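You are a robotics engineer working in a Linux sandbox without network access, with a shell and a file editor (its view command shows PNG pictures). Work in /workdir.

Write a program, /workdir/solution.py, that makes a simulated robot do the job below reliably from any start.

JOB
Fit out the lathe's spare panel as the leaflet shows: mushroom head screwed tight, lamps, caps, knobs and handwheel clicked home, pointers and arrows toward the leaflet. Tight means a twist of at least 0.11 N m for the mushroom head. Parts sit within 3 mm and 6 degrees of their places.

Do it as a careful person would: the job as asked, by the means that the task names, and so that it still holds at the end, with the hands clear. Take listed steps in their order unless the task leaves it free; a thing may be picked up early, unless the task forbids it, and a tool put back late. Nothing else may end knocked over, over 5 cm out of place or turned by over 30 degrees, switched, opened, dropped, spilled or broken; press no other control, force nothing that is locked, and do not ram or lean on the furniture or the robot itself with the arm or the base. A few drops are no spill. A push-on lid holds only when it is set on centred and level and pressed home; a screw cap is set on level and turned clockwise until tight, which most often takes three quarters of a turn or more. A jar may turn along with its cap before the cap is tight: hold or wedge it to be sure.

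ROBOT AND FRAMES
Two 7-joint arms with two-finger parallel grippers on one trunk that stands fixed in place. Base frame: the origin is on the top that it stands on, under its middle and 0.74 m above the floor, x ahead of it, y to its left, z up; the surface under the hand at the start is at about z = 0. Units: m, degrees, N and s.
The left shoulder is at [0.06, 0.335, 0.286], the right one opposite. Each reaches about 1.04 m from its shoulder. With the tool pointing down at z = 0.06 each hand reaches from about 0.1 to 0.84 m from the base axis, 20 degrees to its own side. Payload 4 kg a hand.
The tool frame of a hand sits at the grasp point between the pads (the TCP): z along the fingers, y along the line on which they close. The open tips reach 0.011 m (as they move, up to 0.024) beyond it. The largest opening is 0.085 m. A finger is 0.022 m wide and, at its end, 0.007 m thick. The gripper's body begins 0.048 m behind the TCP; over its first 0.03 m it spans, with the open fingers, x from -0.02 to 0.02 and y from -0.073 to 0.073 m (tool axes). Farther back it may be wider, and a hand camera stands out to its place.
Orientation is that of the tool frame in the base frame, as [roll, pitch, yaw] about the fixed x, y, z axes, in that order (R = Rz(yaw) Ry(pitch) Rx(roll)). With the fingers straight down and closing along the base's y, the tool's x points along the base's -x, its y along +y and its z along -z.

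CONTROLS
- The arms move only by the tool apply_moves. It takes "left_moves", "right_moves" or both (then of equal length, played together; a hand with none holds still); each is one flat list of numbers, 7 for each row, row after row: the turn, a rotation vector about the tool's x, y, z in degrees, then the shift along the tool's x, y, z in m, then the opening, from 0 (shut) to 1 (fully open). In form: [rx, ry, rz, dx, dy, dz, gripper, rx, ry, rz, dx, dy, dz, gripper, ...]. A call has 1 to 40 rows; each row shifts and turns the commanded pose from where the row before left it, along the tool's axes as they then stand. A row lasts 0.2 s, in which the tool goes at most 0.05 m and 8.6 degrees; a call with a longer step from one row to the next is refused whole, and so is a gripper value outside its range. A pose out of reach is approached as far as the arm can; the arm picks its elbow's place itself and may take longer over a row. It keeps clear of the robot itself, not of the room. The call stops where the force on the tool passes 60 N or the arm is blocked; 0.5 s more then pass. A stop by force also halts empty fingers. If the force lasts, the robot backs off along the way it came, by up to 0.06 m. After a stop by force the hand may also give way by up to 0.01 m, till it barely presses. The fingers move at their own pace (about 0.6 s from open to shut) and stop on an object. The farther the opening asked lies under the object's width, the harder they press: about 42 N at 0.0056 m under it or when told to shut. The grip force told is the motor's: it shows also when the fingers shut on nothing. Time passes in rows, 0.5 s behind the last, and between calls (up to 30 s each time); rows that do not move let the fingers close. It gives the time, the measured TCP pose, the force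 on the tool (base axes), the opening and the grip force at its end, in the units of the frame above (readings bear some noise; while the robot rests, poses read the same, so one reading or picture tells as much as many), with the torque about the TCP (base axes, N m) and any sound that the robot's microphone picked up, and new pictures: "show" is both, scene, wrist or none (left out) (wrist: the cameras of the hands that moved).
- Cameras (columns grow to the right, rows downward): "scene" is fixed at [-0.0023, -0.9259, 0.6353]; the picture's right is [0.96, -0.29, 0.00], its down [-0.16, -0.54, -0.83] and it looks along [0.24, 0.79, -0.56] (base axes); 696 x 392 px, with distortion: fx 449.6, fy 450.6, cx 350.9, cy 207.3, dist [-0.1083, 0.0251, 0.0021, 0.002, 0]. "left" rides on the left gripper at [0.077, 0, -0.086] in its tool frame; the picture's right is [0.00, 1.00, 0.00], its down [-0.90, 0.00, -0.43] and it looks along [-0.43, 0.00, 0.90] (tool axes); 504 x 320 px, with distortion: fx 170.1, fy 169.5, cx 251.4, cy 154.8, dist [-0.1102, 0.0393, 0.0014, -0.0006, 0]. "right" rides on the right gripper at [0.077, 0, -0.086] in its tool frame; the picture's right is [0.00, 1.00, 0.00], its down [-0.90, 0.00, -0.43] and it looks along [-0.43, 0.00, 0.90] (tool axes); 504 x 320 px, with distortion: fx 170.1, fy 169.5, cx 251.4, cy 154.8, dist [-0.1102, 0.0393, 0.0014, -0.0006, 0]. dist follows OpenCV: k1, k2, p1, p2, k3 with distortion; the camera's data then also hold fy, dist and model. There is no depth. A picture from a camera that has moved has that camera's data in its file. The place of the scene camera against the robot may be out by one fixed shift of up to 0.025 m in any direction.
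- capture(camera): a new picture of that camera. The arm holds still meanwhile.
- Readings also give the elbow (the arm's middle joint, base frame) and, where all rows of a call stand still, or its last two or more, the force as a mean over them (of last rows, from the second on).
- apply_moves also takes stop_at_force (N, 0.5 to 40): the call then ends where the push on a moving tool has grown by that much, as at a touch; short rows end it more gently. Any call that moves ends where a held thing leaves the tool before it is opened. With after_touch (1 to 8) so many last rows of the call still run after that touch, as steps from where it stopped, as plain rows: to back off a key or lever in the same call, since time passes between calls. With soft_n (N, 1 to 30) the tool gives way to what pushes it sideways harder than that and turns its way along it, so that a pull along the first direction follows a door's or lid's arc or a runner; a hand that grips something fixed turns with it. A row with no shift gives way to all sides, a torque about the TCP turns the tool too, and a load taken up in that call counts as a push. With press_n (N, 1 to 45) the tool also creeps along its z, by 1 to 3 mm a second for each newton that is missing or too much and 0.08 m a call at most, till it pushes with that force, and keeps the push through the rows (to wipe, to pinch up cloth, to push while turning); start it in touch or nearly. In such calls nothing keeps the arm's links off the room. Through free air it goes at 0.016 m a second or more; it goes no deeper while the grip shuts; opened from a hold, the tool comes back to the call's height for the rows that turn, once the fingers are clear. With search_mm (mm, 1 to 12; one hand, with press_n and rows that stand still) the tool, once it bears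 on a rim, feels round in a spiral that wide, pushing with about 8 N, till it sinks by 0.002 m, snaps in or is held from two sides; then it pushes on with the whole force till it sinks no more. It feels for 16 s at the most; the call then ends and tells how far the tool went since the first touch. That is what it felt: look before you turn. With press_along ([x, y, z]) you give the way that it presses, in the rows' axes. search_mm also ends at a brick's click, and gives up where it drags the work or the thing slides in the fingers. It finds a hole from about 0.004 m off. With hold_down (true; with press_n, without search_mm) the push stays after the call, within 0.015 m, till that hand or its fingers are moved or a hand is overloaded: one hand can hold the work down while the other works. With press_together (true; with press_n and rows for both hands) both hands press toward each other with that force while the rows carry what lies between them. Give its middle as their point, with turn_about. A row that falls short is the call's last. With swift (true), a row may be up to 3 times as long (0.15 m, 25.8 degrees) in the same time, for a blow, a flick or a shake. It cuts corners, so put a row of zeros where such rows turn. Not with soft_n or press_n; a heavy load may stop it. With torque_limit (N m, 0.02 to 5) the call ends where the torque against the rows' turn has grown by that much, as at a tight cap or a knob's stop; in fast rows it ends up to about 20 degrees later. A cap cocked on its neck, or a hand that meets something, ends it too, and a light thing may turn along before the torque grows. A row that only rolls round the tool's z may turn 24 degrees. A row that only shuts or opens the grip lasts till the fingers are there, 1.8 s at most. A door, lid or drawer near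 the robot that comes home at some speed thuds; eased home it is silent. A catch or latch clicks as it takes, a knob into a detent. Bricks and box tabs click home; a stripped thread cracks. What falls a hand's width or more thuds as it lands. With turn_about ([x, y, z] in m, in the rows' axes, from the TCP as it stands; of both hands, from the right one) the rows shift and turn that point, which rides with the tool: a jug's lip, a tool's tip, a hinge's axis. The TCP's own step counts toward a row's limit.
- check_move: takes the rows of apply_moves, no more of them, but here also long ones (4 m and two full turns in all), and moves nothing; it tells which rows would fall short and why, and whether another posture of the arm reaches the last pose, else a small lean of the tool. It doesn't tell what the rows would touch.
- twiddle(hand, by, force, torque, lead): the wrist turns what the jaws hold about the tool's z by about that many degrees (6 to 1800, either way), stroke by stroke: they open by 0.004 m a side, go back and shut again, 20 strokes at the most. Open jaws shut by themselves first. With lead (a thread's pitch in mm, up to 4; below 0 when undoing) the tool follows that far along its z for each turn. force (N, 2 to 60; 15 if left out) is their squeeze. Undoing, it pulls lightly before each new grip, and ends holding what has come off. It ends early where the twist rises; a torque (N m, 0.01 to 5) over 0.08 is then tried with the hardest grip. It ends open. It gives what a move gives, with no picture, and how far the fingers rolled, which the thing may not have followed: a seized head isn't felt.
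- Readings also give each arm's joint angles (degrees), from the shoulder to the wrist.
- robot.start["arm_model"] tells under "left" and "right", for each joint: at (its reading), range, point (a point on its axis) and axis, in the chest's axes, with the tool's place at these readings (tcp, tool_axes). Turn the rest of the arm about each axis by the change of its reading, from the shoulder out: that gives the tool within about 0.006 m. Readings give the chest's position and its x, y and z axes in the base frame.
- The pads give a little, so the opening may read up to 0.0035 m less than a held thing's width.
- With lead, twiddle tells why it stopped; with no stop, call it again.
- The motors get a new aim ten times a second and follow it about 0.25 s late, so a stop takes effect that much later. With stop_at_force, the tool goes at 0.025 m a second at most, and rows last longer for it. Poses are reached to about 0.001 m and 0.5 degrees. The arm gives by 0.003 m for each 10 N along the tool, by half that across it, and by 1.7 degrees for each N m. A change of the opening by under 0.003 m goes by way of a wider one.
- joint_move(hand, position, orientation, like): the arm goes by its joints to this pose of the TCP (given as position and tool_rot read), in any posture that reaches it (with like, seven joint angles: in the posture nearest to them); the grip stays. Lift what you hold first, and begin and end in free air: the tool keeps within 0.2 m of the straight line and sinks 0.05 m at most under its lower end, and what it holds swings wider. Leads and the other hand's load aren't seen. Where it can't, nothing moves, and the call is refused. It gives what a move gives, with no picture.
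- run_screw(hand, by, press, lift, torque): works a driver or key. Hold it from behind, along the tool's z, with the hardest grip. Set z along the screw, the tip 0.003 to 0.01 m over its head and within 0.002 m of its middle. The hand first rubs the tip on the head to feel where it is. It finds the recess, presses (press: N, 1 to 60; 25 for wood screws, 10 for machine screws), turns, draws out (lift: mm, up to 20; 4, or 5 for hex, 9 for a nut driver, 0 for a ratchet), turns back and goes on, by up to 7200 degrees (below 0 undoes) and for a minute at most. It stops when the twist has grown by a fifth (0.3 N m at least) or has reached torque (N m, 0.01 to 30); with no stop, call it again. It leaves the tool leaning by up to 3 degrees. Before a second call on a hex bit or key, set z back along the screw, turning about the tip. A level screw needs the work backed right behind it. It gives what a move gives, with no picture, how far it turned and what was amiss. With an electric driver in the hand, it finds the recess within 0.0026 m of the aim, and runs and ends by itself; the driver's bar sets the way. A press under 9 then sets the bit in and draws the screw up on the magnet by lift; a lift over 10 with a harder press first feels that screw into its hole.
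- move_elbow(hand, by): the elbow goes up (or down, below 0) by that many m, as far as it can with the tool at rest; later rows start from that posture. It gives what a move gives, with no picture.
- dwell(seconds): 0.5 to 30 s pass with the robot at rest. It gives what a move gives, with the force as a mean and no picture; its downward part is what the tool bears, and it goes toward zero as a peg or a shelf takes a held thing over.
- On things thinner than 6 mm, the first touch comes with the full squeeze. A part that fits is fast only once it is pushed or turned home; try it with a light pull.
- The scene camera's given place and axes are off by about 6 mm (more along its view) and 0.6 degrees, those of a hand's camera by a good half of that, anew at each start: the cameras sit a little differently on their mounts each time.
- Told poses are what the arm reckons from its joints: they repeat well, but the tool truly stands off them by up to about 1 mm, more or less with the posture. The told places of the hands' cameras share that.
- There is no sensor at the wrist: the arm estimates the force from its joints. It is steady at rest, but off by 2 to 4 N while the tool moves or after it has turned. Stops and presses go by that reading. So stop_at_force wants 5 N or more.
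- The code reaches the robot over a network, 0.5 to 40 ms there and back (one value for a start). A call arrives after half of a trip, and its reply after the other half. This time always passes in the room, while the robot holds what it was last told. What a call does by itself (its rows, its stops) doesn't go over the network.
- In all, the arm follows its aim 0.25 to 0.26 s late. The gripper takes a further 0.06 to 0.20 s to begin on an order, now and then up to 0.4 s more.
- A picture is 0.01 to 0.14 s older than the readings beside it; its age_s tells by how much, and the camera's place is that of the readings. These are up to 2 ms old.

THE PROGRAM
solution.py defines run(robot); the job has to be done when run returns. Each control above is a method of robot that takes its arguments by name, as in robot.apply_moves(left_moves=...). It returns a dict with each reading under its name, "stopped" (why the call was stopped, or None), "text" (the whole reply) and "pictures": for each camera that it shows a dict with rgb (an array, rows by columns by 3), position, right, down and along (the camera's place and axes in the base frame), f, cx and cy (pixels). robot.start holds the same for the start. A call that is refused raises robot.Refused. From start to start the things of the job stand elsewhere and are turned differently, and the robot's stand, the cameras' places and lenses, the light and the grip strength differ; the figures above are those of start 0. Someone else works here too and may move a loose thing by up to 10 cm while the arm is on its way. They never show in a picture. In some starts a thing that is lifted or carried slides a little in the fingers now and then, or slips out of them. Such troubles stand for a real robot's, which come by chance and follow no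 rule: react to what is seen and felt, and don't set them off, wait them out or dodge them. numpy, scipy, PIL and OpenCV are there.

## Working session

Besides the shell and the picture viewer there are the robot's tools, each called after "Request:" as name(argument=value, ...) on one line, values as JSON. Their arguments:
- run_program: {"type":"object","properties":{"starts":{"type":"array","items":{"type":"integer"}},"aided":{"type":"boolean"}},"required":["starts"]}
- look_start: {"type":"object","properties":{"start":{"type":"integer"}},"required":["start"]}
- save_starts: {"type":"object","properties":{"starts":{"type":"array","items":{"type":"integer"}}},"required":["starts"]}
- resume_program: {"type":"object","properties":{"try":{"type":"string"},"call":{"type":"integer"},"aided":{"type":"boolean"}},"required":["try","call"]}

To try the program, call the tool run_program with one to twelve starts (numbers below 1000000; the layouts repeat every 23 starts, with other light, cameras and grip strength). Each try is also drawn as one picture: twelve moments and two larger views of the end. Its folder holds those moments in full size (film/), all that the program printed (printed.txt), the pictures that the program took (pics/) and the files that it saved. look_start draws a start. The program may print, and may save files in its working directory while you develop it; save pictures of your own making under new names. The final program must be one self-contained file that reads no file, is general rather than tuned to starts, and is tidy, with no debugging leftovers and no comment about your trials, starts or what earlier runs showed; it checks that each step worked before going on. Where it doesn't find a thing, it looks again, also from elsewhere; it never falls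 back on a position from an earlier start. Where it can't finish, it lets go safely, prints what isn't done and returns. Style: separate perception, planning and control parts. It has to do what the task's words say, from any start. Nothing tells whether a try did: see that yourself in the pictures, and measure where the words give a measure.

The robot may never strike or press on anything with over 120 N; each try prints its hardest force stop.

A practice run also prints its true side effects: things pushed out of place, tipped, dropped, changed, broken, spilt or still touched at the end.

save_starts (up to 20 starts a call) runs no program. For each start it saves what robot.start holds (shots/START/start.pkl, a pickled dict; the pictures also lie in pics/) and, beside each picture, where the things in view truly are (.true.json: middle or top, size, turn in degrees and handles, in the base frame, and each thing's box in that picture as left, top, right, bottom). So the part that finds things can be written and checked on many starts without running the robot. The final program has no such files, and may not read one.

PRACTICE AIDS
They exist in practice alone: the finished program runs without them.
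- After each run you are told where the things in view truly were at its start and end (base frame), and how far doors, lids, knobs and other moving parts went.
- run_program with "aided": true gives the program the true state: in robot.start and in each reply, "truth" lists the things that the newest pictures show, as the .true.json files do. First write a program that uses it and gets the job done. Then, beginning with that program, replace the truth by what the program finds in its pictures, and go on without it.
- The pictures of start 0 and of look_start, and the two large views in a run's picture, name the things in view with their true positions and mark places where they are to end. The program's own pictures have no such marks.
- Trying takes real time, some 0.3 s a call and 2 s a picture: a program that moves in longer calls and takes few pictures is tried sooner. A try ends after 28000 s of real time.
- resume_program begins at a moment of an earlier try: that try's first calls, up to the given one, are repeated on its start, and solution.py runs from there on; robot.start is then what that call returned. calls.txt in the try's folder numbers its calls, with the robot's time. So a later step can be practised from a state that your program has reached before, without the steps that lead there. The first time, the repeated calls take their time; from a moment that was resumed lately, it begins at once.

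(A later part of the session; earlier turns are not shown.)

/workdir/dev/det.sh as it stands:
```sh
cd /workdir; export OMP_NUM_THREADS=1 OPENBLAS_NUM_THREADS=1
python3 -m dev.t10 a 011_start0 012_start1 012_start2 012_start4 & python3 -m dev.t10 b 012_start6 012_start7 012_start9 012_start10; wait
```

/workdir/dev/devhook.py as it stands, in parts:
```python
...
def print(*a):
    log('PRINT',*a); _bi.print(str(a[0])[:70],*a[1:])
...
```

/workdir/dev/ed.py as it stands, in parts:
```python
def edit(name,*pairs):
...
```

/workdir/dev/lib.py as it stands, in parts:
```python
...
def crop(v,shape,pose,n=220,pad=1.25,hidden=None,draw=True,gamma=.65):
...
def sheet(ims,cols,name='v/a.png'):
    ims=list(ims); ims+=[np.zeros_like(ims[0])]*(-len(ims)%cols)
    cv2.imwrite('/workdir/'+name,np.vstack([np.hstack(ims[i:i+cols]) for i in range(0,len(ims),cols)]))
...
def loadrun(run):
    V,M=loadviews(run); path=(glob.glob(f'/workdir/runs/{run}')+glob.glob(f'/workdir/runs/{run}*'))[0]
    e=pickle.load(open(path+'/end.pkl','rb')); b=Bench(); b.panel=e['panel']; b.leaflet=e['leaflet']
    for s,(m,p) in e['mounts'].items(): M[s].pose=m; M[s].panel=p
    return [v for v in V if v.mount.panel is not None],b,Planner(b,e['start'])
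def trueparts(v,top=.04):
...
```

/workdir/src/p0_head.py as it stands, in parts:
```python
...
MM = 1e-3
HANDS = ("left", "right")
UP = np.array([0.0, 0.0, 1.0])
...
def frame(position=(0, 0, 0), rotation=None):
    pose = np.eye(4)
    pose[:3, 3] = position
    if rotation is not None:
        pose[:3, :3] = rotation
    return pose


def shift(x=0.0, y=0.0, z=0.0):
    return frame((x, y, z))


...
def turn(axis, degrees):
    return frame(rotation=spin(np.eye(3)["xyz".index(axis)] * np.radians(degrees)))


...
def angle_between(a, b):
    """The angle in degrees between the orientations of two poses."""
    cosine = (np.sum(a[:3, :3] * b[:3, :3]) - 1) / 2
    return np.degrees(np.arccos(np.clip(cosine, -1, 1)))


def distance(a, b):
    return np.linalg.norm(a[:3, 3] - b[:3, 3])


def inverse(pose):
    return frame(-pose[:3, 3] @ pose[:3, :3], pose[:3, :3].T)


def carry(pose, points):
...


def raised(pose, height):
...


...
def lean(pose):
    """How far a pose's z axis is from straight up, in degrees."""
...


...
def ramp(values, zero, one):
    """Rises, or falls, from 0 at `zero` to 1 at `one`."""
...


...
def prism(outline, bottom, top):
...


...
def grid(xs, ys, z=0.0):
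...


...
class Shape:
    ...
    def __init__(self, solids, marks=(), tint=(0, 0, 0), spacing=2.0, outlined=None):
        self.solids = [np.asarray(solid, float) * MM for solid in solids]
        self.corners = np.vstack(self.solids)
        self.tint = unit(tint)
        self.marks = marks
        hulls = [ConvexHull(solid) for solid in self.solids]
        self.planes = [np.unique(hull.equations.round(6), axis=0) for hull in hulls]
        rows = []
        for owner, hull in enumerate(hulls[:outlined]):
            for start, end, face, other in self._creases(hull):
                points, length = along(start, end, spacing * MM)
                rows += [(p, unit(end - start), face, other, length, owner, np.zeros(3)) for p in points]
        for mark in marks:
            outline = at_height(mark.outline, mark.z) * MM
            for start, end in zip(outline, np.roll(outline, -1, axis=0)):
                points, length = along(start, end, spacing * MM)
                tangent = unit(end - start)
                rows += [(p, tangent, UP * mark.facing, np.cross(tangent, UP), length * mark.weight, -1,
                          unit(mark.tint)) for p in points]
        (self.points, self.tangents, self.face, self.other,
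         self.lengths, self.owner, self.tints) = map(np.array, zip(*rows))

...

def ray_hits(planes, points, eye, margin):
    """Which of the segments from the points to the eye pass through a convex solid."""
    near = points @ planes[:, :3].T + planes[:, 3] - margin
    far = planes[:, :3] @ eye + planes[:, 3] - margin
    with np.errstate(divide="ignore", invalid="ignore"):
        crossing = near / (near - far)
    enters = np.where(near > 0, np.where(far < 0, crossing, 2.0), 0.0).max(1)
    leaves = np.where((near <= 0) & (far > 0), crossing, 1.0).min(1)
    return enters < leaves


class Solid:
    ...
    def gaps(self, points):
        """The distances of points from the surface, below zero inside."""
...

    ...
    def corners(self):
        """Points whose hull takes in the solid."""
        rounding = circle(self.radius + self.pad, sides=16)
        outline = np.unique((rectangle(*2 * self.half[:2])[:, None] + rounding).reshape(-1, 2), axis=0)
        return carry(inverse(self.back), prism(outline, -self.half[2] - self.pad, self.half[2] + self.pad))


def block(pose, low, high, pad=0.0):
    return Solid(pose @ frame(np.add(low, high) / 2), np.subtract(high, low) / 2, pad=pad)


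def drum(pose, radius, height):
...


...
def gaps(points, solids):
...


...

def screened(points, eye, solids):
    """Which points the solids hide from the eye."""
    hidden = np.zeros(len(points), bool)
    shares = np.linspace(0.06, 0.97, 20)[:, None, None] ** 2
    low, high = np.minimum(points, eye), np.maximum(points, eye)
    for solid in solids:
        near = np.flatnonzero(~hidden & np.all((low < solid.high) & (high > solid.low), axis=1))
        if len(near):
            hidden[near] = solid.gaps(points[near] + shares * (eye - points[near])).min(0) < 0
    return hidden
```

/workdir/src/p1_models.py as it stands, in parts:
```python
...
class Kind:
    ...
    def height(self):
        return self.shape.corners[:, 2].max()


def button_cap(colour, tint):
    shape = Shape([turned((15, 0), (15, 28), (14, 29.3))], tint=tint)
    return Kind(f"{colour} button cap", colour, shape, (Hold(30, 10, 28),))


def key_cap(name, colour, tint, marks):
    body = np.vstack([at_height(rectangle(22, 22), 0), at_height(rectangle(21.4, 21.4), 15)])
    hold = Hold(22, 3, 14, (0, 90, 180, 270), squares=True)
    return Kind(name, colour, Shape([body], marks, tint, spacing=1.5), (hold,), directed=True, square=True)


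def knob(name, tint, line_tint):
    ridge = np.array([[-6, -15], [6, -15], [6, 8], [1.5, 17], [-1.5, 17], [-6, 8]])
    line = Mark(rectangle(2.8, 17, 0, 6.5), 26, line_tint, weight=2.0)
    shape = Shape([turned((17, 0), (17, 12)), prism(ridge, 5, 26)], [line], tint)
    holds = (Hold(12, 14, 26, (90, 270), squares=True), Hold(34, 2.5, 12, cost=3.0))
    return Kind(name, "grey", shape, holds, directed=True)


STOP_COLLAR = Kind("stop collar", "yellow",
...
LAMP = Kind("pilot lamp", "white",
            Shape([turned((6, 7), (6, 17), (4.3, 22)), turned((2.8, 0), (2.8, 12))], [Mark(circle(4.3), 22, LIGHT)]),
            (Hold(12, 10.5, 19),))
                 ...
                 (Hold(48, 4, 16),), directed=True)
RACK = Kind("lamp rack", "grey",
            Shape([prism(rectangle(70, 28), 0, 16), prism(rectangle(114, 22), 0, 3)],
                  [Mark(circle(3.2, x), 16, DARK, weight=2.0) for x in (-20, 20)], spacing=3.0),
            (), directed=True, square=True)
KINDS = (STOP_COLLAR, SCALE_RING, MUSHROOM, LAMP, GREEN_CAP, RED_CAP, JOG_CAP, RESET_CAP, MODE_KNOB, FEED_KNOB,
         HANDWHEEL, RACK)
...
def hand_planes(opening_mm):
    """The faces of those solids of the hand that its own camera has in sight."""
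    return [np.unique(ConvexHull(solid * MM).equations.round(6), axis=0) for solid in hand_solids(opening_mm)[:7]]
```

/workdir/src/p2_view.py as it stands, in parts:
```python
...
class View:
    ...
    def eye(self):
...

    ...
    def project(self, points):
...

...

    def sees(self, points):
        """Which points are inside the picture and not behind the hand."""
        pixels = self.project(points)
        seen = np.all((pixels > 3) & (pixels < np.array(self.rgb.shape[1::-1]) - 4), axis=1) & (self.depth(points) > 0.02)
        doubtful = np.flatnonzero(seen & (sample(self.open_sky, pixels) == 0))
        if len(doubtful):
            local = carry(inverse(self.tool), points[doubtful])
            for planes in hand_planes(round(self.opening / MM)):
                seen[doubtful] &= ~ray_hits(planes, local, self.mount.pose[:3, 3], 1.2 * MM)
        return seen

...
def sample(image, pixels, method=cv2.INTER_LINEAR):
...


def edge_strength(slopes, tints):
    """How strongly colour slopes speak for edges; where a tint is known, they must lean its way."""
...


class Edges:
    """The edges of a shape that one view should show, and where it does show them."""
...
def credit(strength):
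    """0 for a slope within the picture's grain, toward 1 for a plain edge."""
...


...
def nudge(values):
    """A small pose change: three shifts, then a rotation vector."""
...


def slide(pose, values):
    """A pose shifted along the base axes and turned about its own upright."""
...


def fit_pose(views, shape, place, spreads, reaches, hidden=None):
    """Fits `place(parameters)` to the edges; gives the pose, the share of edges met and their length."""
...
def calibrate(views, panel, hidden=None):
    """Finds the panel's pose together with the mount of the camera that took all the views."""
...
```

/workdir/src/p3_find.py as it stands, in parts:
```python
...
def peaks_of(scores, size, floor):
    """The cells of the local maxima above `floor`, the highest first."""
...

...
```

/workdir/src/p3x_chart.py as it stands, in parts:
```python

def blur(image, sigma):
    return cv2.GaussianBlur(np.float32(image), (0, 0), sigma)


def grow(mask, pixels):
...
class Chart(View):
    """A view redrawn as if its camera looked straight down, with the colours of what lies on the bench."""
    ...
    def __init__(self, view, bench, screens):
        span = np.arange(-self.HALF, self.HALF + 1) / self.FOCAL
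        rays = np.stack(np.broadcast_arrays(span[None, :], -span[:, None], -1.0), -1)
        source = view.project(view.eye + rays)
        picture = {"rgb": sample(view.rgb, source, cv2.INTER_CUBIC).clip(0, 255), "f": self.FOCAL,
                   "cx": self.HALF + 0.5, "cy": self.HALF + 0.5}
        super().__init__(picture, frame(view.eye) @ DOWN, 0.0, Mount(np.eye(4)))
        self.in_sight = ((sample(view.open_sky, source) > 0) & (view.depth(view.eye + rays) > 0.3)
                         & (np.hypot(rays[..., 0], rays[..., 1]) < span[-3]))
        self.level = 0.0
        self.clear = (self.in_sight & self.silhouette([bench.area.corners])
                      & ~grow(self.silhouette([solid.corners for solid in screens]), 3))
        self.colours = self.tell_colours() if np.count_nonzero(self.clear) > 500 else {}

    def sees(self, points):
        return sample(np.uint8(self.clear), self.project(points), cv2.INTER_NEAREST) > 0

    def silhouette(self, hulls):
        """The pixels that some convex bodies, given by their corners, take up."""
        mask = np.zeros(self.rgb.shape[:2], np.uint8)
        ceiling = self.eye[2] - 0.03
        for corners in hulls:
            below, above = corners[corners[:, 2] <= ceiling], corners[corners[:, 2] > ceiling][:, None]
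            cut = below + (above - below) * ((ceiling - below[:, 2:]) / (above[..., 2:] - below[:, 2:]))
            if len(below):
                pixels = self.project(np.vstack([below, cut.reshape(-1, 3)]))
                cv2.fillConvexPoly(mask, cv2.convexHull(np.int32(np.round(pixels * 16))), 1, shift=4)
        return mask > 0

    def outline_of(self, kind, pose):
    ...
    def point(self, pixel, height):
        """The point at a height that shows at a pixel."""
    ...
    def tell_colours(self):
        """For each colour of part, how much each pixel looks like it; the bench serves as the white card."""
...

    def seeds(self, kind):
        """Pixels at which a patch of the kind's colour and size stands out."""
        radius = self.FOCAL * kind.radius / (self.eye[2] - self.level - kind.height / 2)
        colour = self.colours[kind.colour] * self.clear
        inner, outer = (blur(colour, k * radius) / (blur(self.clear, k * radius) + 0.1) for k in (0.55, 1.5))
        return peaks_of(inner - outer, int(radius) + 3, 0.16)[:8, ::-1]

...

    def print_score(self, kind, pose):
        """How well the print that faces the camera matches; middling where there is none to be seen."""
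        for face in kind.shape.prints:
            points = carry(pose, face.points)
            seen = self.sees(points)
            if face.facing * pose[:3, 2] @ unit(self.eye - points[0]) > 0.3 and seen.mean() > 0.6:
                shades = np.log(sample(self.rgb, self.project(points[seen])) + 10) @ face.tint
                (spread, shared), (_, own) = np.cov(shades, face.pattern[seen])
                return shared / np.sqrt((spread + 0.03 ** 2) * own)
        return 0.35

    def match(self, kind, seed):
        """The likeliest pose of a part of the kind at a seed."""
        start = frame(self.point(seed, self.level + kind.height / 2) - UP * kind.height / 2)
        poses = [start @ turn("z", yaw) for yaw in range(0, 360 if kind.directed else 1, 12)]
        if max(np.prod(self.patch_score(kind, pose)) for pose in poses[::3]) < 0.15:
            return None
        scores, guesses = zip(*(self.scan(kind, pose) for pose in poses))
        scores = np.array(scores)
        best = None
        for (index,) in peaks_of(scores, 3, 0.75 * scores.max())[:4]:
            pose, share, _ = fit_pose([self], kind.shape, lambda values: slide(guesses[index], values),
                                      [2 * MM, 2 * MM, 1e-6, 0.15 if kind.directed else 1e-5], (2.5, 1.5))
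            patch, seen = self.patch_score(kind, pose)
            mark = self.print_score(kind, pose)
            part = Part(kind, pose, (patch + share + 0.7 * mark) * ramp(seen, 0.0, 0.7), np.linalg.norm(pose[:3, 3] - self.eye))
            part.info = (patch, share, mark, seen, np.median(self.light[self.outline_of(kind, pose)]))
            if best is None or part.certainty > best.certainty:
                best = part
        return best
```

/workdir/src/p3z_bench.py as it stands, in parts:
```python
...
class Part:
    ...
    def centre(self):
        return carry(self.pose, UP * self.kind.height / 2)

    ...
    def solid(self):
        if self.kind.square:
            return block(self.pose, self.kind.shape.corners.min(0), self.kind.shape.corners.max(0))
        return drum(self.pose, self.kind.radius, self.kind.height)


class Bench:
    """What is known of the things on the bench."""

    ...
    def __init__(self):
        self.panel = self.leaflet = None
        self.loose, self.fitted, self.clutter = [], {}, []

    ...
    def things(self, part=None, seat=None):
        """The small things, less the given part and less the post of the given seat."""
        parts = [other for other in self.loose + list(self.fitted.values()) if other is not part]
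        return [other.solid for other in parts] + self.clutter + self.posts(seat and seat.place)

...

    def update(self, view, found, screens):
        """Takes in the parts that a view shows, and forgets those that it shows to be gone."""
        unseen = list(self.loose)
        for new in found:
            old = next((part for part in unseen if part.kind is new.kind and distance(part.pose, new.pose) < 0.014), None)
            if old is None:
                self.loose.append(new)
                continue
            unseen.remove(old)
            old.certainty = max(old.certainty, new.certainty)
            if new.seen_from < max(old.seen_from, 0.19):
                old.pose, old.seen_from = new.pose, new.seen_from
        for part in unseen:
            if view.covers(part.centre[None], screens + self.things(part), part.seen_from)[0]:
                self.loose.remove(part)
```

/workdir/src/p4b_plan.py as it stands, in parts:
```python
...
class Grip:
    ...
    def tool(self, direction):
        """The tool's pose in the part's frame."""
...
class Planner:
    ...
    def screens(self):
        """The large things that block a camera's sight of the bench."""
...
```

```bash
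cd /workdir && python3 - <<'E'
from dev.ed import edit
edit('p0',('''        return carry(inverse(self.back), prism(outline, -self.half[2] - self.pad, self.half[2] + self.pad))
''','''        return carry(inverse(self.back), prism(outline, -self.half[2] - self.pad, self.half[2] + self.pad))

    @cached_property
    def planes(self):
        return faces_of(self.corners)
'''),('''def screened(points''',None,'''def screened(points, eye, solids, margin=0.0):
    """Which points the solids, grown by `margin`, hide from the eye."""
    hidden = np.zeros(len(points), bool)
    low, high = np.minimum(points, eye) - margin, np.maximum(points, eye) + margin
    for solid in solids:
        near = np.flatnonzero(~hidden & np.all((low < solid.high) & (high > solid.low), axis=1))
        if len(near):
            hidden[near] = ray_hits(solid.planes, points[near], eye, margin)
    return hidden

'''),('''def ray_hits(''','''def faces_of(corners):
    """The planes that bound the convex hull of some points."""
    return np.unique(ConvexHull(corners).equations.round(6), axis=0)


def ray_hits('''),('[np.unique(hull.equations.round(6), axis=0) for hull in hulls]','[faces_of(solid) for solid in self.solids]'))
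edit('p1',('[np.unique(ConvexHull(solid * MM).equations.round(6), axis=0) for solid','[faces_of(solid * MM) for solid'),
('''        return self.shape.corners[:, 2].max()
''','''        return self.shape.corners[:, 2].max()

    def centre(self, pose):
        return carry(pose, UP * self.height / 2)

    def rested(self, pose, level):
        """The pose let down, or lifted, till the part touches a level surface."""
        return raised(pose, level - carry(pose, self.shape.corners)[:, 2].min())

    @cached_property
    def tumbles(self):
        """The turns from upright after which the part lies on another side of its hull."""
        found = []
        for roll in range(0, 360 if self.directed else 1, 90):
            profile = carry(turn("z", roll), self.shape.corners)[:, 1:]
            for y, z, offset in faces_of(profile):
                tumble = turn("x", np.degrees(np.arctan2(-y, -z))) @ turn("z", roll)
                foot = np.linalg.norm(np.ptp(profile[profile @ (y, z) + offset > -0.05 * MM], axis=0))
                if y < 0.01 and lean(tumble) > 1 and foot > 7 * MM and all(tumble[2] @ other[2] < 0.97 for other in found):
                    found.append(tumble)
        return found
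'''))
edit('p3z',('return carry(self.pose, UP * self.kind.height / 2)','return self.kind.centre(self.pose)'),
('''    def update(self, view''',None,'''    def update(self, found, gone):
        """Takes in parts that were found, in place of what was thought to lie there, and forgets those that are gone."""
        kept = [part for part in self.loose if part not in gone]
        for new in found:
            kept = [part for part in kept if not new.clashes(part)]
        self.loose = kept + found
'''),('''        return drum(self.pose, self.kind.radius, self.kind.height)
''','''        return drum(self.pose, self.kind.radius, self.kind.height)

    def clashes(self, other):
        return min(self.solid.gaps(other.centre), other.solid.gaps(self.centre)) < 3 * MM
'''),('self.loose, self.fitted, self.clutter = [], {}, []','self.loose, self.fitted = [], {}'),(' + self.clutter',''))
edit('p3x',('''    def sees(self, points):''','''    def silhouette''','''    def sees(self, points):
        seen = sample(np.uint8(self.in_sight), self.project(points), cv2.INTER_NEAREST) > 0
        return seen & ~screened(points, self.eye, self.screens, 1.5 * MM)

'''),('self.level = 0.0','self.level, self.screens = 0.0, screens'),
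('''    def seeds(self''','''    def print_score''','''    def seeds(self, kind, taken):
        """Pixels outside `taken` at which a patch of the kind's colour and size stands out."""
        radius = self.FOCAL * min(kind.radius, 0.03) / (self.eye[2] - self.level - kind.height / 2)
        free = np.float32(self.clear & ~taken)
        layers = cv2.pyrDown(np.dstack([self.colours[kind.colour] * free, free]))
        inner, outer = (blur(layers, k * radius / 2) for k in (0.55, 1.5))
        contrast = inner[..., 0] / (inner[..., 1] + 0.1) - outer[..., 0] / (outer[..., 1] + 0.1)
        return 2 * peaks_of(contrast * (inner[..., 1] > 0.35), int(radius / 2) + 3, 0.13)[:8, ::-1]

    def shifted(self, kind, pose, pixels):
        centre = kind.centre(pose)
        return frame(self.point(self.project(centre) + pixels, centre[2]) - centre) @ pose

    def patch(self, kind, pose, offsets=np.zeros((1, 2))):
        """For each offset: how much more of the kind's colour lies inside its outline than around it, and the share in sight."""
        hulls = [self.project(carry(pose, solid)) for solid in kind.shape.solids]
        low, high = np.vstack(hulls).min(0) - 6, np.vstack(hulls).max(0) + 6
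        spots = grid(*np.linspace(low, high, 22).T)[..., :2].reshape(-1, 2)
        outside = np.min([(spots @ sides[:, :2].T + sides[:, 2]).max(1) for sides in (ConvexHull(h).equations for h in hulls)], axis=0)
        inner, outer = (sample(self.layers[kind.colour], spots[chosen] + offsets[:, None]).sum(1)
                        for chosen in (outside < 0, (outside > 2) & (outside < 6)))
        return inner[:, 0] / (inner[:, 1] + 1) - outer[:, 0] / (outer[:, 1] + 1), inner[:, 1] / (np.sum(outside < 0) + 1)

    def settle(self, kind, pose):
        """The pose shifted onto the nearest patch of the kind's colour, with a score for the match."""
        steps = np.linspace(-1, 1, 9) * (3 + 0.5 * self.FOCAL * kind.radius / self.eye[2])
        offsets = grid(steps, steps)[..., :2].reshape(-1, 2)
        contrast, seen = self.patch(kind, pose, offsets)
        scores = contrast * (0.8 * ramp(seen, 0, 0.6) + 0.2 * seen)
        return scores.max(), self.shifted(kind, pose, offsets[np.argmax(scores)])

    def scan(self, kind, pose):
        """The pose shifted to where its edges meet most contrast, with that contrast."""
        edges = Edges(self, kind.shape, pose)
        offsets = grid(np.arange(-4.0, 5), np.arange(-4.0, 5))[..., :2].reshape(-1, 1, 2)
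        across, down = (sample(slope, edges.pixels + offsets) for slope in self.slopes)
        inward = -(across * edges.normals[:, :1] + down * edges.normals[:, 1:])
        scores = credit(edge_strength(inward, edges.tints)) @ edges.lengths / (edges.lengths.sum() + 10)
        pose = self.shifted(kind, pose, offsets[np.argmax(scores), 0])
        return scores.max() + 0.4 * self.print_score(kind, pose), pose

'''),('''    def match(self''',None,'''    def rate(self, kind, guess):
        """The part whose pose fits the edges near a guess, with a certainty from its colour, edges and print."""
        middle = frame(kind.centre(guess))
        tipped = 1 < lean(guess) < 179

        def place(values):
            swung = middle @ nudge(np.r_[values[:2], 0, values[2:]]) @ inverse(middle) @ guess
            return kind.rested(swung, self.level)

        spreads = [2 * MM] * 2 + [0.05 if tipped else 1e-6] * 2 + [0.15 if kind.directed or tipped else 1e-6]
        pose, share, _ = fit_pose([self], kind.shape, place, spreads, (2.5, 1.5))
        (contrast,), (seen,) = self.patch(kind, pose)
        mark = self.print_score(kind, pose)
        certainty = (contrast + share + 0.7 * mark) * ramp(seen, 0.0, 0.85 if kind is RACK else 0.6) - 0.12 * (lean(guess) > 1)
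        part = Part(kind, pose, certainty, np.linalg.norm(kind.centre(pose) - self.eye))
        part.info = (contrast, share, mark, seen)
        return part

    def matches(self, kind, seed, rest):
        """The ways in which a part of the kind, turned to rest on one of its sides, may lie at a seed."""
        settled = []
        for yaw in range(0, 360 if kind.directed or 1 < lean(rest) < 179 else 1, 12):
            pose = kind.rested(turn("z", yaw) @ rest, self.level)
            centre = kind.centre(pose)
            settled.append(self.settle(kind, frame(self.point(seed, centre[2]) - centre) @ pose))
        least = max(max(score for score, _ in settled) - 0.12, 0.2 if kind is LAMP else 0.45)
        scores, guesses = zip(*(self.scan(kind, pose) if score > least else (0.0, None) for score, pose in settled))
        return [self.rate(kind, guesses[index]) for (index,) in peaks_of(np.array(scores), 3, max(0.8 * max(scores), 0.3))[:3]]

    def shows(self, part):
        """Whether a part still lies where it was seen; None if this chart cannot tell."""
        (contrast,), (seen,) = self.patch(part.kind, part.pose)
        if seen < 0.6 or np.linalg.norm(part.centre - self.eye) > (0.25 if part.kind is LAMP else 0.35):
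            return None
        return contrast > (0.15 if part.kind is LAMP else 0.4)


def find_parts(view, bench, screens):
    """The parts that a view shows anew or from nearer than before, and the known parts that it shows to be gone."""
    chart = Chart(view, bench, screens)
    if not chart.colours:
        return [], []
    gone = [part for part in bench.loose if chart.shows(part) == False]
    settled = [part for part in bench.loose if part not in gone
               and part.seen_from < np.linalg.norm(part.centre - view.eye) + 0.02 and part.certainty > SURE]
    found = []
    for upright in (True, False):
        sure = settled + [part for part in found if part.certainty > SURE]
        taken = grow(chart.silhouette([carry(part.pose, solid) for part in sure for solid in part.kind.shape.solids]), 3)
        for kind in KINDS:
            rests = [np.eye(4)] if upright else kind.tumbles if kind.holds else []
            found += [part for seed in chart.seeds(kind, taken) for rest in rests for part in chart.matches(kind, seed, rest)]
    chosen, taken = [], chart.silhouette([carry(part.pose, solid) for part in settled for solid in part.kind.shape.solids])
    for part in sorted(found, key=lambda part: (part.kind is LAMP) - part.certainty):
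        outline = chart.outline_of(part.kind, part.pose)
        if part.certainty > LIKELY and grow(taken, 2)[outline].mean() < 0.4:
            chosen.append(part)
            taken |= outline
    return chosen, gone
'''),('''        self.colours = self.tell_colours() if np.count_nonzero(self.clear) > 500 else {}
''','''        self.colours = self.tell_colours() if np.count_nonzero(self.clear) > 500 else {}
        self.layers = {name: np.float32(np.dstack([colour * self.clear, self.clear])) for name, colour in self.colours.items()}
'''),('''def blur(''','''LIKELY, SURE = 1.25, 1.55


def blur('''))
E
cat > dev/t10.py <<'E'
from dev.lib import *
R=[]
for run in sys.argv[2:]:
    V,b,pl=loadrun(run); t0=time.time(); n=0
    for v in V:
        if v.eye[2]>.3 or v.eye[2]<.15 or any(np.linalg.norm(t['centre']-v.tool[:3,3])<.035 for t in v.truth): continue
        c=Chart(v,b,pl.screens()); n+=1
        if not c.colours: continue
        T=trueparts(v)+[Part(RACK,b.panel@shift(-.2905,-.064,-.045))]
        F=[(p.kind.name,p.pose,p.certainty,p.seen_from,p.info) for p in find_parts(v,b,pl.screens())[0]]
        R.append((run,v.index,[(p.kind.name,p.pose,np.ravel(c.patch(p.kind,p.pose)),np.linalg.norm(p.centre-v.eye)) for p in T],F))
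    print(run,n,time.time()-t0,flush=True)
pickle.dump(R,open(f'/tmp/det{sys.argv[1]}.pkl','wb'))
E
cat > dev/t11.py <<'E'
from dev.lib import *
import collections
R=pickle.load(open('/tmp/deta.pkl','rb'))+pickle.load(open('/tmp/detb.pkl','rb'))
TP=collections.defaultdict(list); BAD=[]
for run,i,T,F in R:
    used=[]
    for name,pose,(patch,seen),d in T:
        m=[f for f in F if f[0]==name and distance(f[1],pose)<.008 and lean(f[1])<5]; used+=[id(f) for f in m]
        if seen<.8 or d>.33: continue
        if not m: BAD.append(('miss',run,i,name,pose,d,patch)); continue
        f=m[0]; a=angle_between(f[1],pose); a=min(a,180-a) if name=='lamp rack' else a
        TP[name].append((d,f[2],*f[4],distance(f[1],pose)*1e3,a))
        if a>8 and d<.22: BAD.append(('yaw',run,i,name,f[1],d,f[2]))
    BAD+=[('FP' if lean(f[1])<5 else 'FT',run,i,f[0],f[1],f[3],f[2]) for f in F if id(f) not in used]
for k,x in TP.items():
    x=np.array(x); n=x[x[:,0]<.22]
    print(k,len(x),'c',np.percentile(x[:,1],[0,10,50]),'near',len(n),*[f'{s}{np.percentile(n[:,j],q)}' for s,j,q in(('c',1,[0,50]),('e',6,[50,100]),('a',7,[50,100]))])
print(collections.Counter((b[0],b[3]) for b in BAD))
BAD.sort(key=lambda b:b[5]); ims=[]; C={}
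for w,run,i,name,pose,d,c in BAD[:40]:
    if run not in C: C[run]={v.index:v for v in loadrun(run)[0]}
    im=crop(C[run][i],NAMES[name].shape,pose,n=180,pad=2)
    for k,s in enumerate((f'{w} {name}',f'{run[9:]}/{i} d{d:.2f} c{c:.2f}')): cv2.putText(im,s,(2,12+13*k),0,.42,(0,0,255),1)
    ims.append(im)
sheet(ims,8)
E
bash dev/det.sh | tail -1; python3 -m dev.t11 | sed 's/  */ /g; s/np.float64//g'
```

```text
Still running in the background as job /tmp/bash_jobs.1000/fa0f786568f7 (pid 3114).
```

View /workdir/v/a.png

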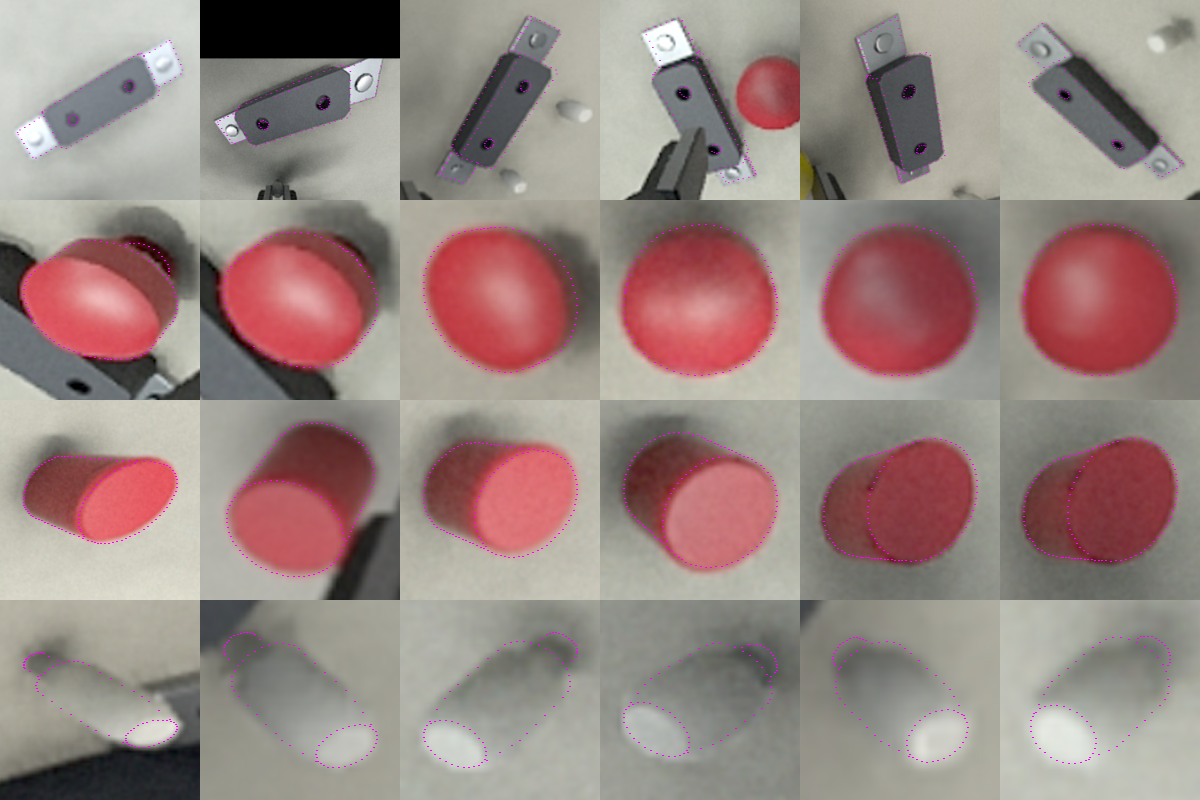

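```bash
cd /workdir && kill -- -$(cat /tmp/bash_jobs.1000/fa0f786568f7/pid); python3 - <<'E'
from dev.ed import edit
edit('p3x',('def find_parts(view, bench, screens):','def find_parts(view, bench, screens, tumbled=()):'),
('''        for kind in KINDS:
            rests = [np.eye(4)] if upright else kind.tumbles if kind.holds else []
''','''        for kind in KINDS if upright else tumbled:
            rests = [np.eye(4)] if upright else kind.tumbles
'''))
E
cat > dev/t9.py <<'E'
from dev.lib import *
import cProfile,pstats
for k in KINDS: print(k.name,[(round(lean(t)),round(np.degrees(np.arctan2(t[2,0],t[2,1])))) for t in k.tumbles])
V,b,pl=loadrun('012_start4')
cProfile.run('[find_parts(v,b,pl.screens()) for v in V[4:10]]','/tmp/p')
pstats.Stats('/tmp/p').sort_stats('cumtime').print_stats(16)
E
OMP_NUM_THREADS=1 python3 -m dev.t9 | cut -c1-130 | grep -v '^$'
```

```text
stop collar [(90, 0), (180, 0)]
scale ring [(90, 0), (173, 0)]
mushroom head [(90, 0), (50, 0), (167, 0)]
pilot lamp [(90, 0), (65, 0), (180, 0)]
green button cap [(90, 0), (180, 0)]
red button cap [(90, 0), (180, 0)]
jog key cap [(91, 0), (180, 180), (91, 90), (91, 180), (91, -90)]
reset key cap [(91, 0), (180, 180), (91, 90), (91, 180), (91, -90)]
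mode knob [(90, 0), (180, 180), (90, 90), (128, 90), (90, 180), (90, -90), (128, -90)]
feed knob [(90, 0), (180, 180), (90, 90), (128, 90), (90, 180), (90, -90), (128, -90)]
handwheel [(90, 0), (145, 0), (180, 0), (90, 90), (159, 90), (90, 180), (145, 180), (90, -90)]
lamp rack [(90, 0), (180, 180), (149, 90), (90, 180), (149, -90)]
Wed Dec 23 03:31:44 2026    /tmp/p
         2762467 function calls (2762459 primitive calls) in 13.962 seconds
   Ordered by: cumulative time
   List reduced from 322 to 16 due to restriction <16>
   ncalls  tottime  percall  cumtime  percall filename:lineno(function)
        1    0.000    0.000   13.962   13.962 {built-in method builtins.exec}
        1    0.009    0.009   13.962   13.962 <string>:1(<module>)
        6    0.010    0.002   13.945    2.324 /workdir/src/p3x_chart.py:171(find_parts)
      130    0.037    0.000   12.266    0.094 /workdir/src/p3x_chart.py:152(matches)
     2058    0.009    0.000    5.138    0.002 /workdir/src/p3x_chart.py:160(<genexpr>)
      990    0.304    0.000    5.128    0.005 /workdir/src/p3x_chart.py:113(scan)
     1928    0.059    0.000    4.582    0.002 /workdir/src/p3x_chart.py:105(settle)
     2057    0.301    0.000    3.979    0.002 /workdir/src/p3x_chart.py:95(patch)
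     1248    0.108    0.000    2.318    0.002 /workdir/src/p2_view.py:112(__init__)
      129    0.008    0.000    2.187    0.017 /workdir/src/p3x_chart.py:134(rate)
     6171    0.688    0.000    2.100    0.000 /workdir/src/p3x_chart.py:101(<genexpr>)
   101367    2.023    0.000    2.023    0.000 {method 'reduce' of 'numpy.ufunc' objects}
     2337    0.130    0.000    1.905    0.001 /workdir/src/p3x_chart.py:35(sees)
      129    0.010    0.000    1.854    0.014 /workdir/src/p2_view.py:185(fit_pose)
    14003    0.047    0.000    1.788    0.000 /workdir/src/p2_view.py:48(project)
    17966    1.142    0.000    1.610    0.000 /workdir/src/p2_view.py:37(pixels)
```

```bash
cd /workdir && bash dev/det.sh | tail -1; python3 -m dev.t11 | sed 's/  */ /g; s/np.float64//g'
```

```text
012_start10 48 94.06993293762207
scale ring 23 c [1.55 1.65 1.84] near 7 c[1.55 1.66] e[1.13 2.4 ] a[0. 0.]
feed knob 56 c [1.87 1.91 2.15] near 10 c[2.1 2.17] e[0.82 1.41] a[0.48 2.77]
handwheel 39 c [1.55 1.84 2.04] near 8 c[1.89 2.1 ] e[0.8 1.46] a[0.74 3.52]
jog key cap 64 c [1.87 2. 2.13] near 11 c[2.03 2.14] e[0.93 1.63] a[0.87 2.05]
lamp rack 44 c [1.26 1.54 2. ] near 12 c[1.26 1.55] e[3.01 4.12] a[5.31 6.26]
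mushroom head 36 c [1.67 1.82 2. ] near 18 c[1.81 2.03] e[0.51 1.58] a[0. 0.]
pilot lamp 77 c [1.34 1.56 1.8 ] near 23 c[1.34 1.79] e[0.77 2.07] a[0. 0.]
green button cap 36 c [1.53 1.71 1.83] near 16 c[1.68 1.83] e[1. 3.14] a[0. 0.]
reset key cap 50 c [2.13 2.21 2.35] near 9 c[2.23 2.4 ] e[0.54 1.6 ] a[0.43 1.33]
stop collar 13 c [1.73 1.75 1.88] near 7 c[1.73 1.88] e[0.65 3.18] a[0. 0.]
mode knob 45 c [1.8 1.92 2.08] near 14 c[1.94 2.15] e[0.57 1.1 ] a[0.36 1.46]
red button cap 36 c [1.55 1.75 1.85] near 17 c[1.76 1.91] e[0.89 4.89] a[0. 0.]
Counter({('FP', 'feed knob'): 24, ('FP', 'mode knob'): 16, ('FP', 'pilot lamp'): 10, ('miss', 'pilot lamp'): 9, ('FP', 'green button cap'): 1, ('miss', 'mode knob'): 1, ('miss', 'lamp rack'): 1})
```

View /workdir/v/a.png

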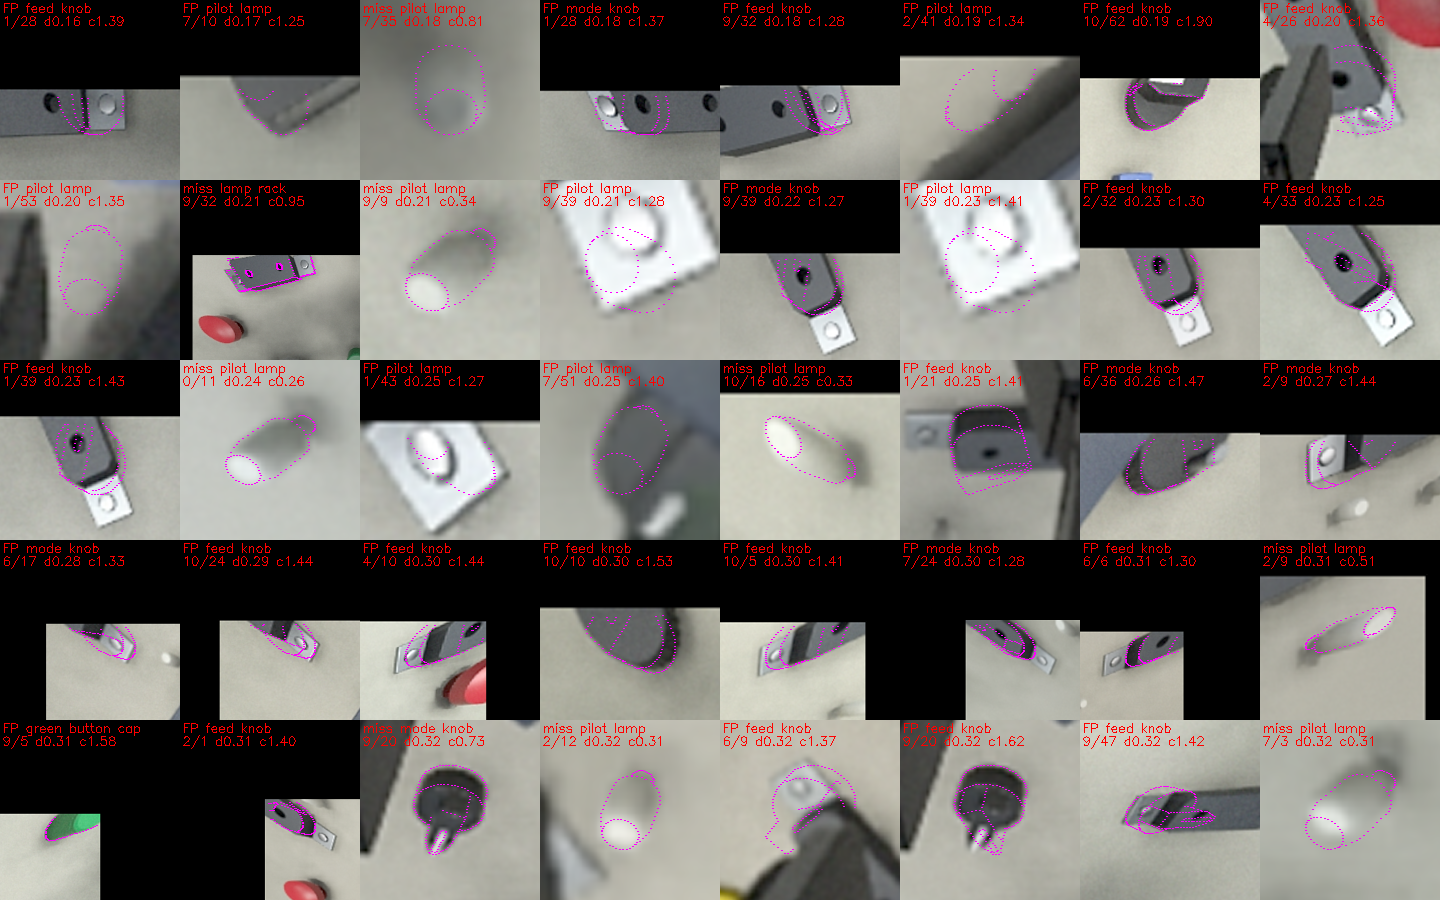

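```bash
cd /workdir && python3 - <<'E'
from dev.ed import edit
edit('p3x',('''        colours["white"] = ''','''        colours["blue"]''','''        pale = ramp(cold, 0.008, 0.045) + ramp(spot, 0.04, 0.2) + 0.5 * ramp(spot, -0.06, -0.2)
        colours["white"] = np.minimum(pale, 1) * ~grow((cold > 0.13) | (plain < 0.5) | (light < -1), 3)
'''),('int(radius / 2) + 3, 0.13)','int(radius / 2) + 3, 0.1)'),
('spreads, (2.5, 1.5))','spreads, (2 + 60 * kind.radius, 2, 1.5))'),
('''        certainty = (contrast''','''        part = Part''','''        evidence = max(contrast + share + 0.7 * mark, 1.9 * min(contrast, 0.8) + 0.1 * share if kind is LAMP else 0)
        certainty = evidence * ramp(seen, 0.0, 0.75) - 0.3 * (1 - seen) - 0.12 * (lean(guess) > 1)
'''))
E
(bash dev/det.sh | tail -1; python3 -m dev.t11 | sed 's/  */ /g; s/np.float64//g') | grep -E 'lamp|Counter'; grep -E 'find_panel|find_leaf|calibrate|view [0-9] ' runs/012_start7/log.txt | head -12 | cut -c1-150
cat > dev/t9.py <<'E'
from dev.lib import *
V,b,pl=loadrun('012_start7')
print([(v.index,v.side,round(v.tool[2,3],3)) for v in V[:14]])
E
python3 -m dev.t9 | sed 's/np.float64//g'
```

```text
lamp rack 44 c [1.59 2. 2.22] near 12 c[1.59 2.15] e[2.12 3.94] a[0.23 4.67]
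pilot lamp 85 c [1.3 1.73 1.93] near 24 c[1.53 1.8 ] e[0.79 2.12] a[0. 0.]
Counter({('FP', 'pilot lamp'): 10, ('FP', 'feed knob'): 7, ('FP', 'mode knob'): 7, ('miss', 'pilot lamp'): 1, ('miss', 'mode knob'): 1, ('miss', 'lamp rack'): 1, ('FP', 'lamp rack'): 1, ('FP', 'red button cap'): 1})
#5 view 0 left  
   find_panel (0.8s) [ 298.77 -193.08   45.     -0.     -0.    -90.22]
   find_leaflet (0.9s) [ 543.51 -183.77    0.      0.      0.    -88.91]
#12 view 1 right  
#15 view 2 right  
#18 view 3 right  
#21 view 4 right  
   calibrate (0.3s) [ 295.57 -198.08   45.03   -0.     -0.    -90.14] 0.54 [-1.36 -0.6  -4.96 -0.09 -0.11 -0.01]
#24 view 5 right  
#28 view 6 right  
#35 view 7 right  
#38 view 8 right  
[(0, 'left', (0.36)), (1, 'right', (0.135)), (2, 'right', (0.134)), (3, 'right', (0.135)), (4, 'right', (0.135)), (5, 'right', (0.171)), (6, 'right', (0.17)), (7, 'right', (0.17)), (8, 'right', (0.168)), (9, 'right', (0.172)), (10, 'right', (0.077)), (11, 'right', (0.078)), (12, 'right', (0.022)), (13, 'right', (0.1))]
```

View /workdir/v/a.png

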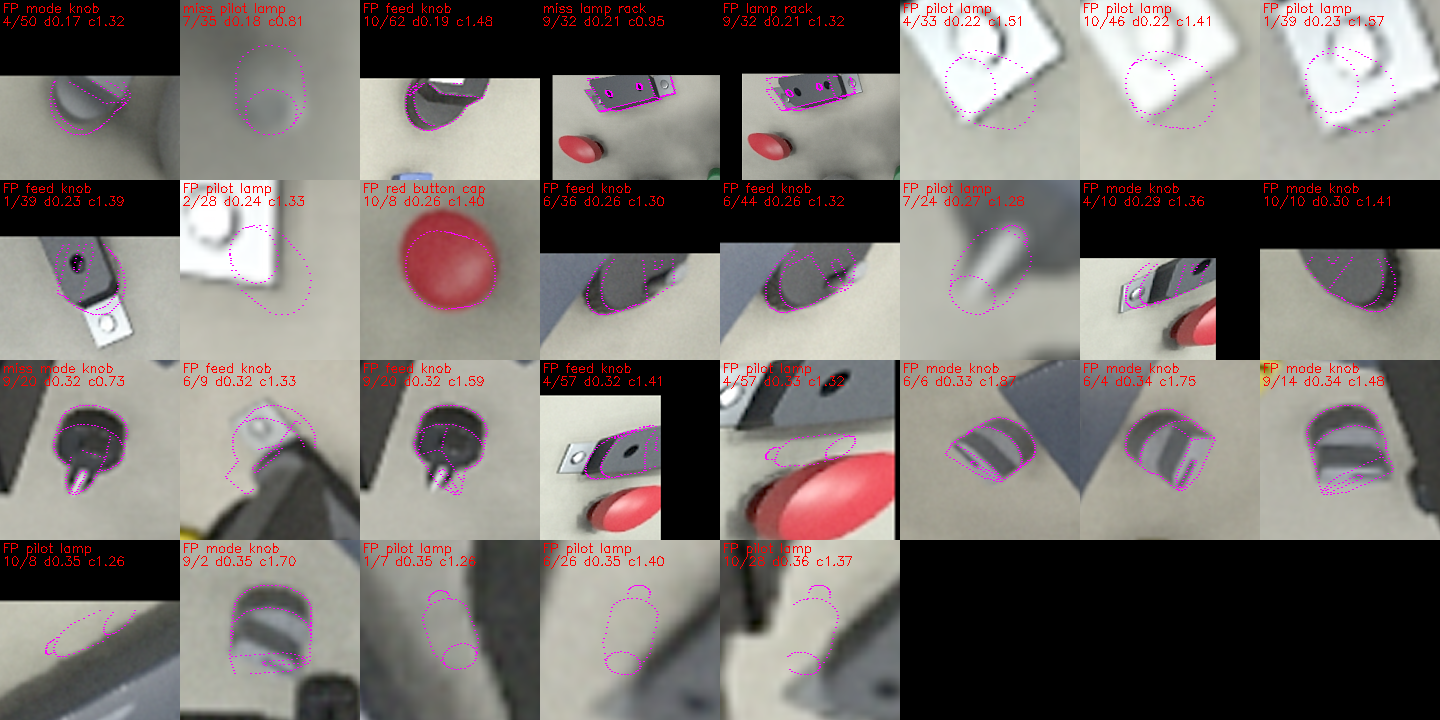

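```bash
cd /workdir && python3 - <<'E'
from dev.ed import edit
edit('p3x',('''/ (edges.lengths.sum() + 10)
''','''/ (edges.lengths.sum() + 10)
        scores += self.patch(kind, pose, offsets[:, 0])[0] / 2
'''),('max(0.8 * max(scores), 0.3)','0.85 * max(scores)'),
('''        certainty = evidence''','''        part.info''','''        far = np.linalg.norm(kind.centre(pose) - self.eye)
        doubt = 0.3 * (1 - seen) + 0.4 * ramp(far, 0.28, 0.36) + 0.12 * (lean(guess) > 1)
        part = Part(kind, pose, evidence * ramp(seen, 0.0, 0.75) - doubt, far)
'''))
edit('p2',('for reach in (7, 4, 2.5, 1.5):','for reach in REACHES:'))
E
cat > dev/t9.py <<'E'
from dev.lib import *
import dev.lib as L
sets=[]
for run in ('011_start0','012_start1','012_start2','012_start4','012_start6','012_start7','012_start9','012_start10'):
    V,b,pl=loadrun(run)
    for s in HANDS:
        c=[v for v in V if v.side==s and abs(v.tool[2,3]-.135)<.003 and v.opening>.08][:4]; sets.append((run,c,b.panel))
for R in ((7,4,2.5,1.5),(8,8,6,5,4,3,2,1.5),(12,10,8,6,4,3,2,1.5),(16,12,10,8,6,4,3,2,1.5)):
    L.REACHES=R; rng=np.random.default_rng(0); out=[]
    for run,c,p in sets:
        out.append([calibrate(c,slide(p,np.r_[rng.uniform(-.011,.011,2),0,rng.uniform(-.03,.03)]))[1] for _ in range(5)])
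    out=np.array(out); print(R,(out<.75).mean(),out.max(1),[len(s[1]) for s in sets])
E
OMP_NUM_THREADS=1 python3 -m dev.t9
```

```text
(7, 4, 2.5, 1.5) 0.6875 [0.87 0.81 0.82 0.53 0.87 0.83 0.81 0.86 0.8  0.82 0.62 0.53 0.84 0.85 0.57 0.81] [4, 4, 4, 4, 4, 4, 4, 4, 4, 4, 4, 4, 4, 4, 4, 4]
(8, 8, 6, 5, 4, 3, 2, 1.5) 0.4625 [0.87 0.81 0.82 0.84 0.87 0.83 0.81 0.86 0.8  0.82 0.8  0.82 0.84 0.86 0.85 0.81] [4, 4, 4, 4, 4, 4, 4, 4, 4, 4, 4, 4, 4, 4, 4, 4]
(12, 10, 8, 6, 4, 3, 2, 1.5) 0.15 [0.87 0.81 0.83 0.84 0.87 0.83 0.81 0.86 0.8  0.82 0.8  0.82 0.84 0.86 0.85 0.81] [4, 4, 4, 4, 4, 4, 4, 4, 4, 4, 4, 4, 4, 4, 4, 4]
(16, 12, 10, 8, 6, 4, 3, 2, 1.5) 0.0625 [0.87 0.81 0.83 0.84 0.87 0.83 0.81 0.86 0.8  0.82 0.81 0.82 0.84 0.86 0.85 0.81] [4, 4, 4, 4, 4, 4, 4, 4, 4, 4, 4, 4, 4, 4, 4, 4]
```

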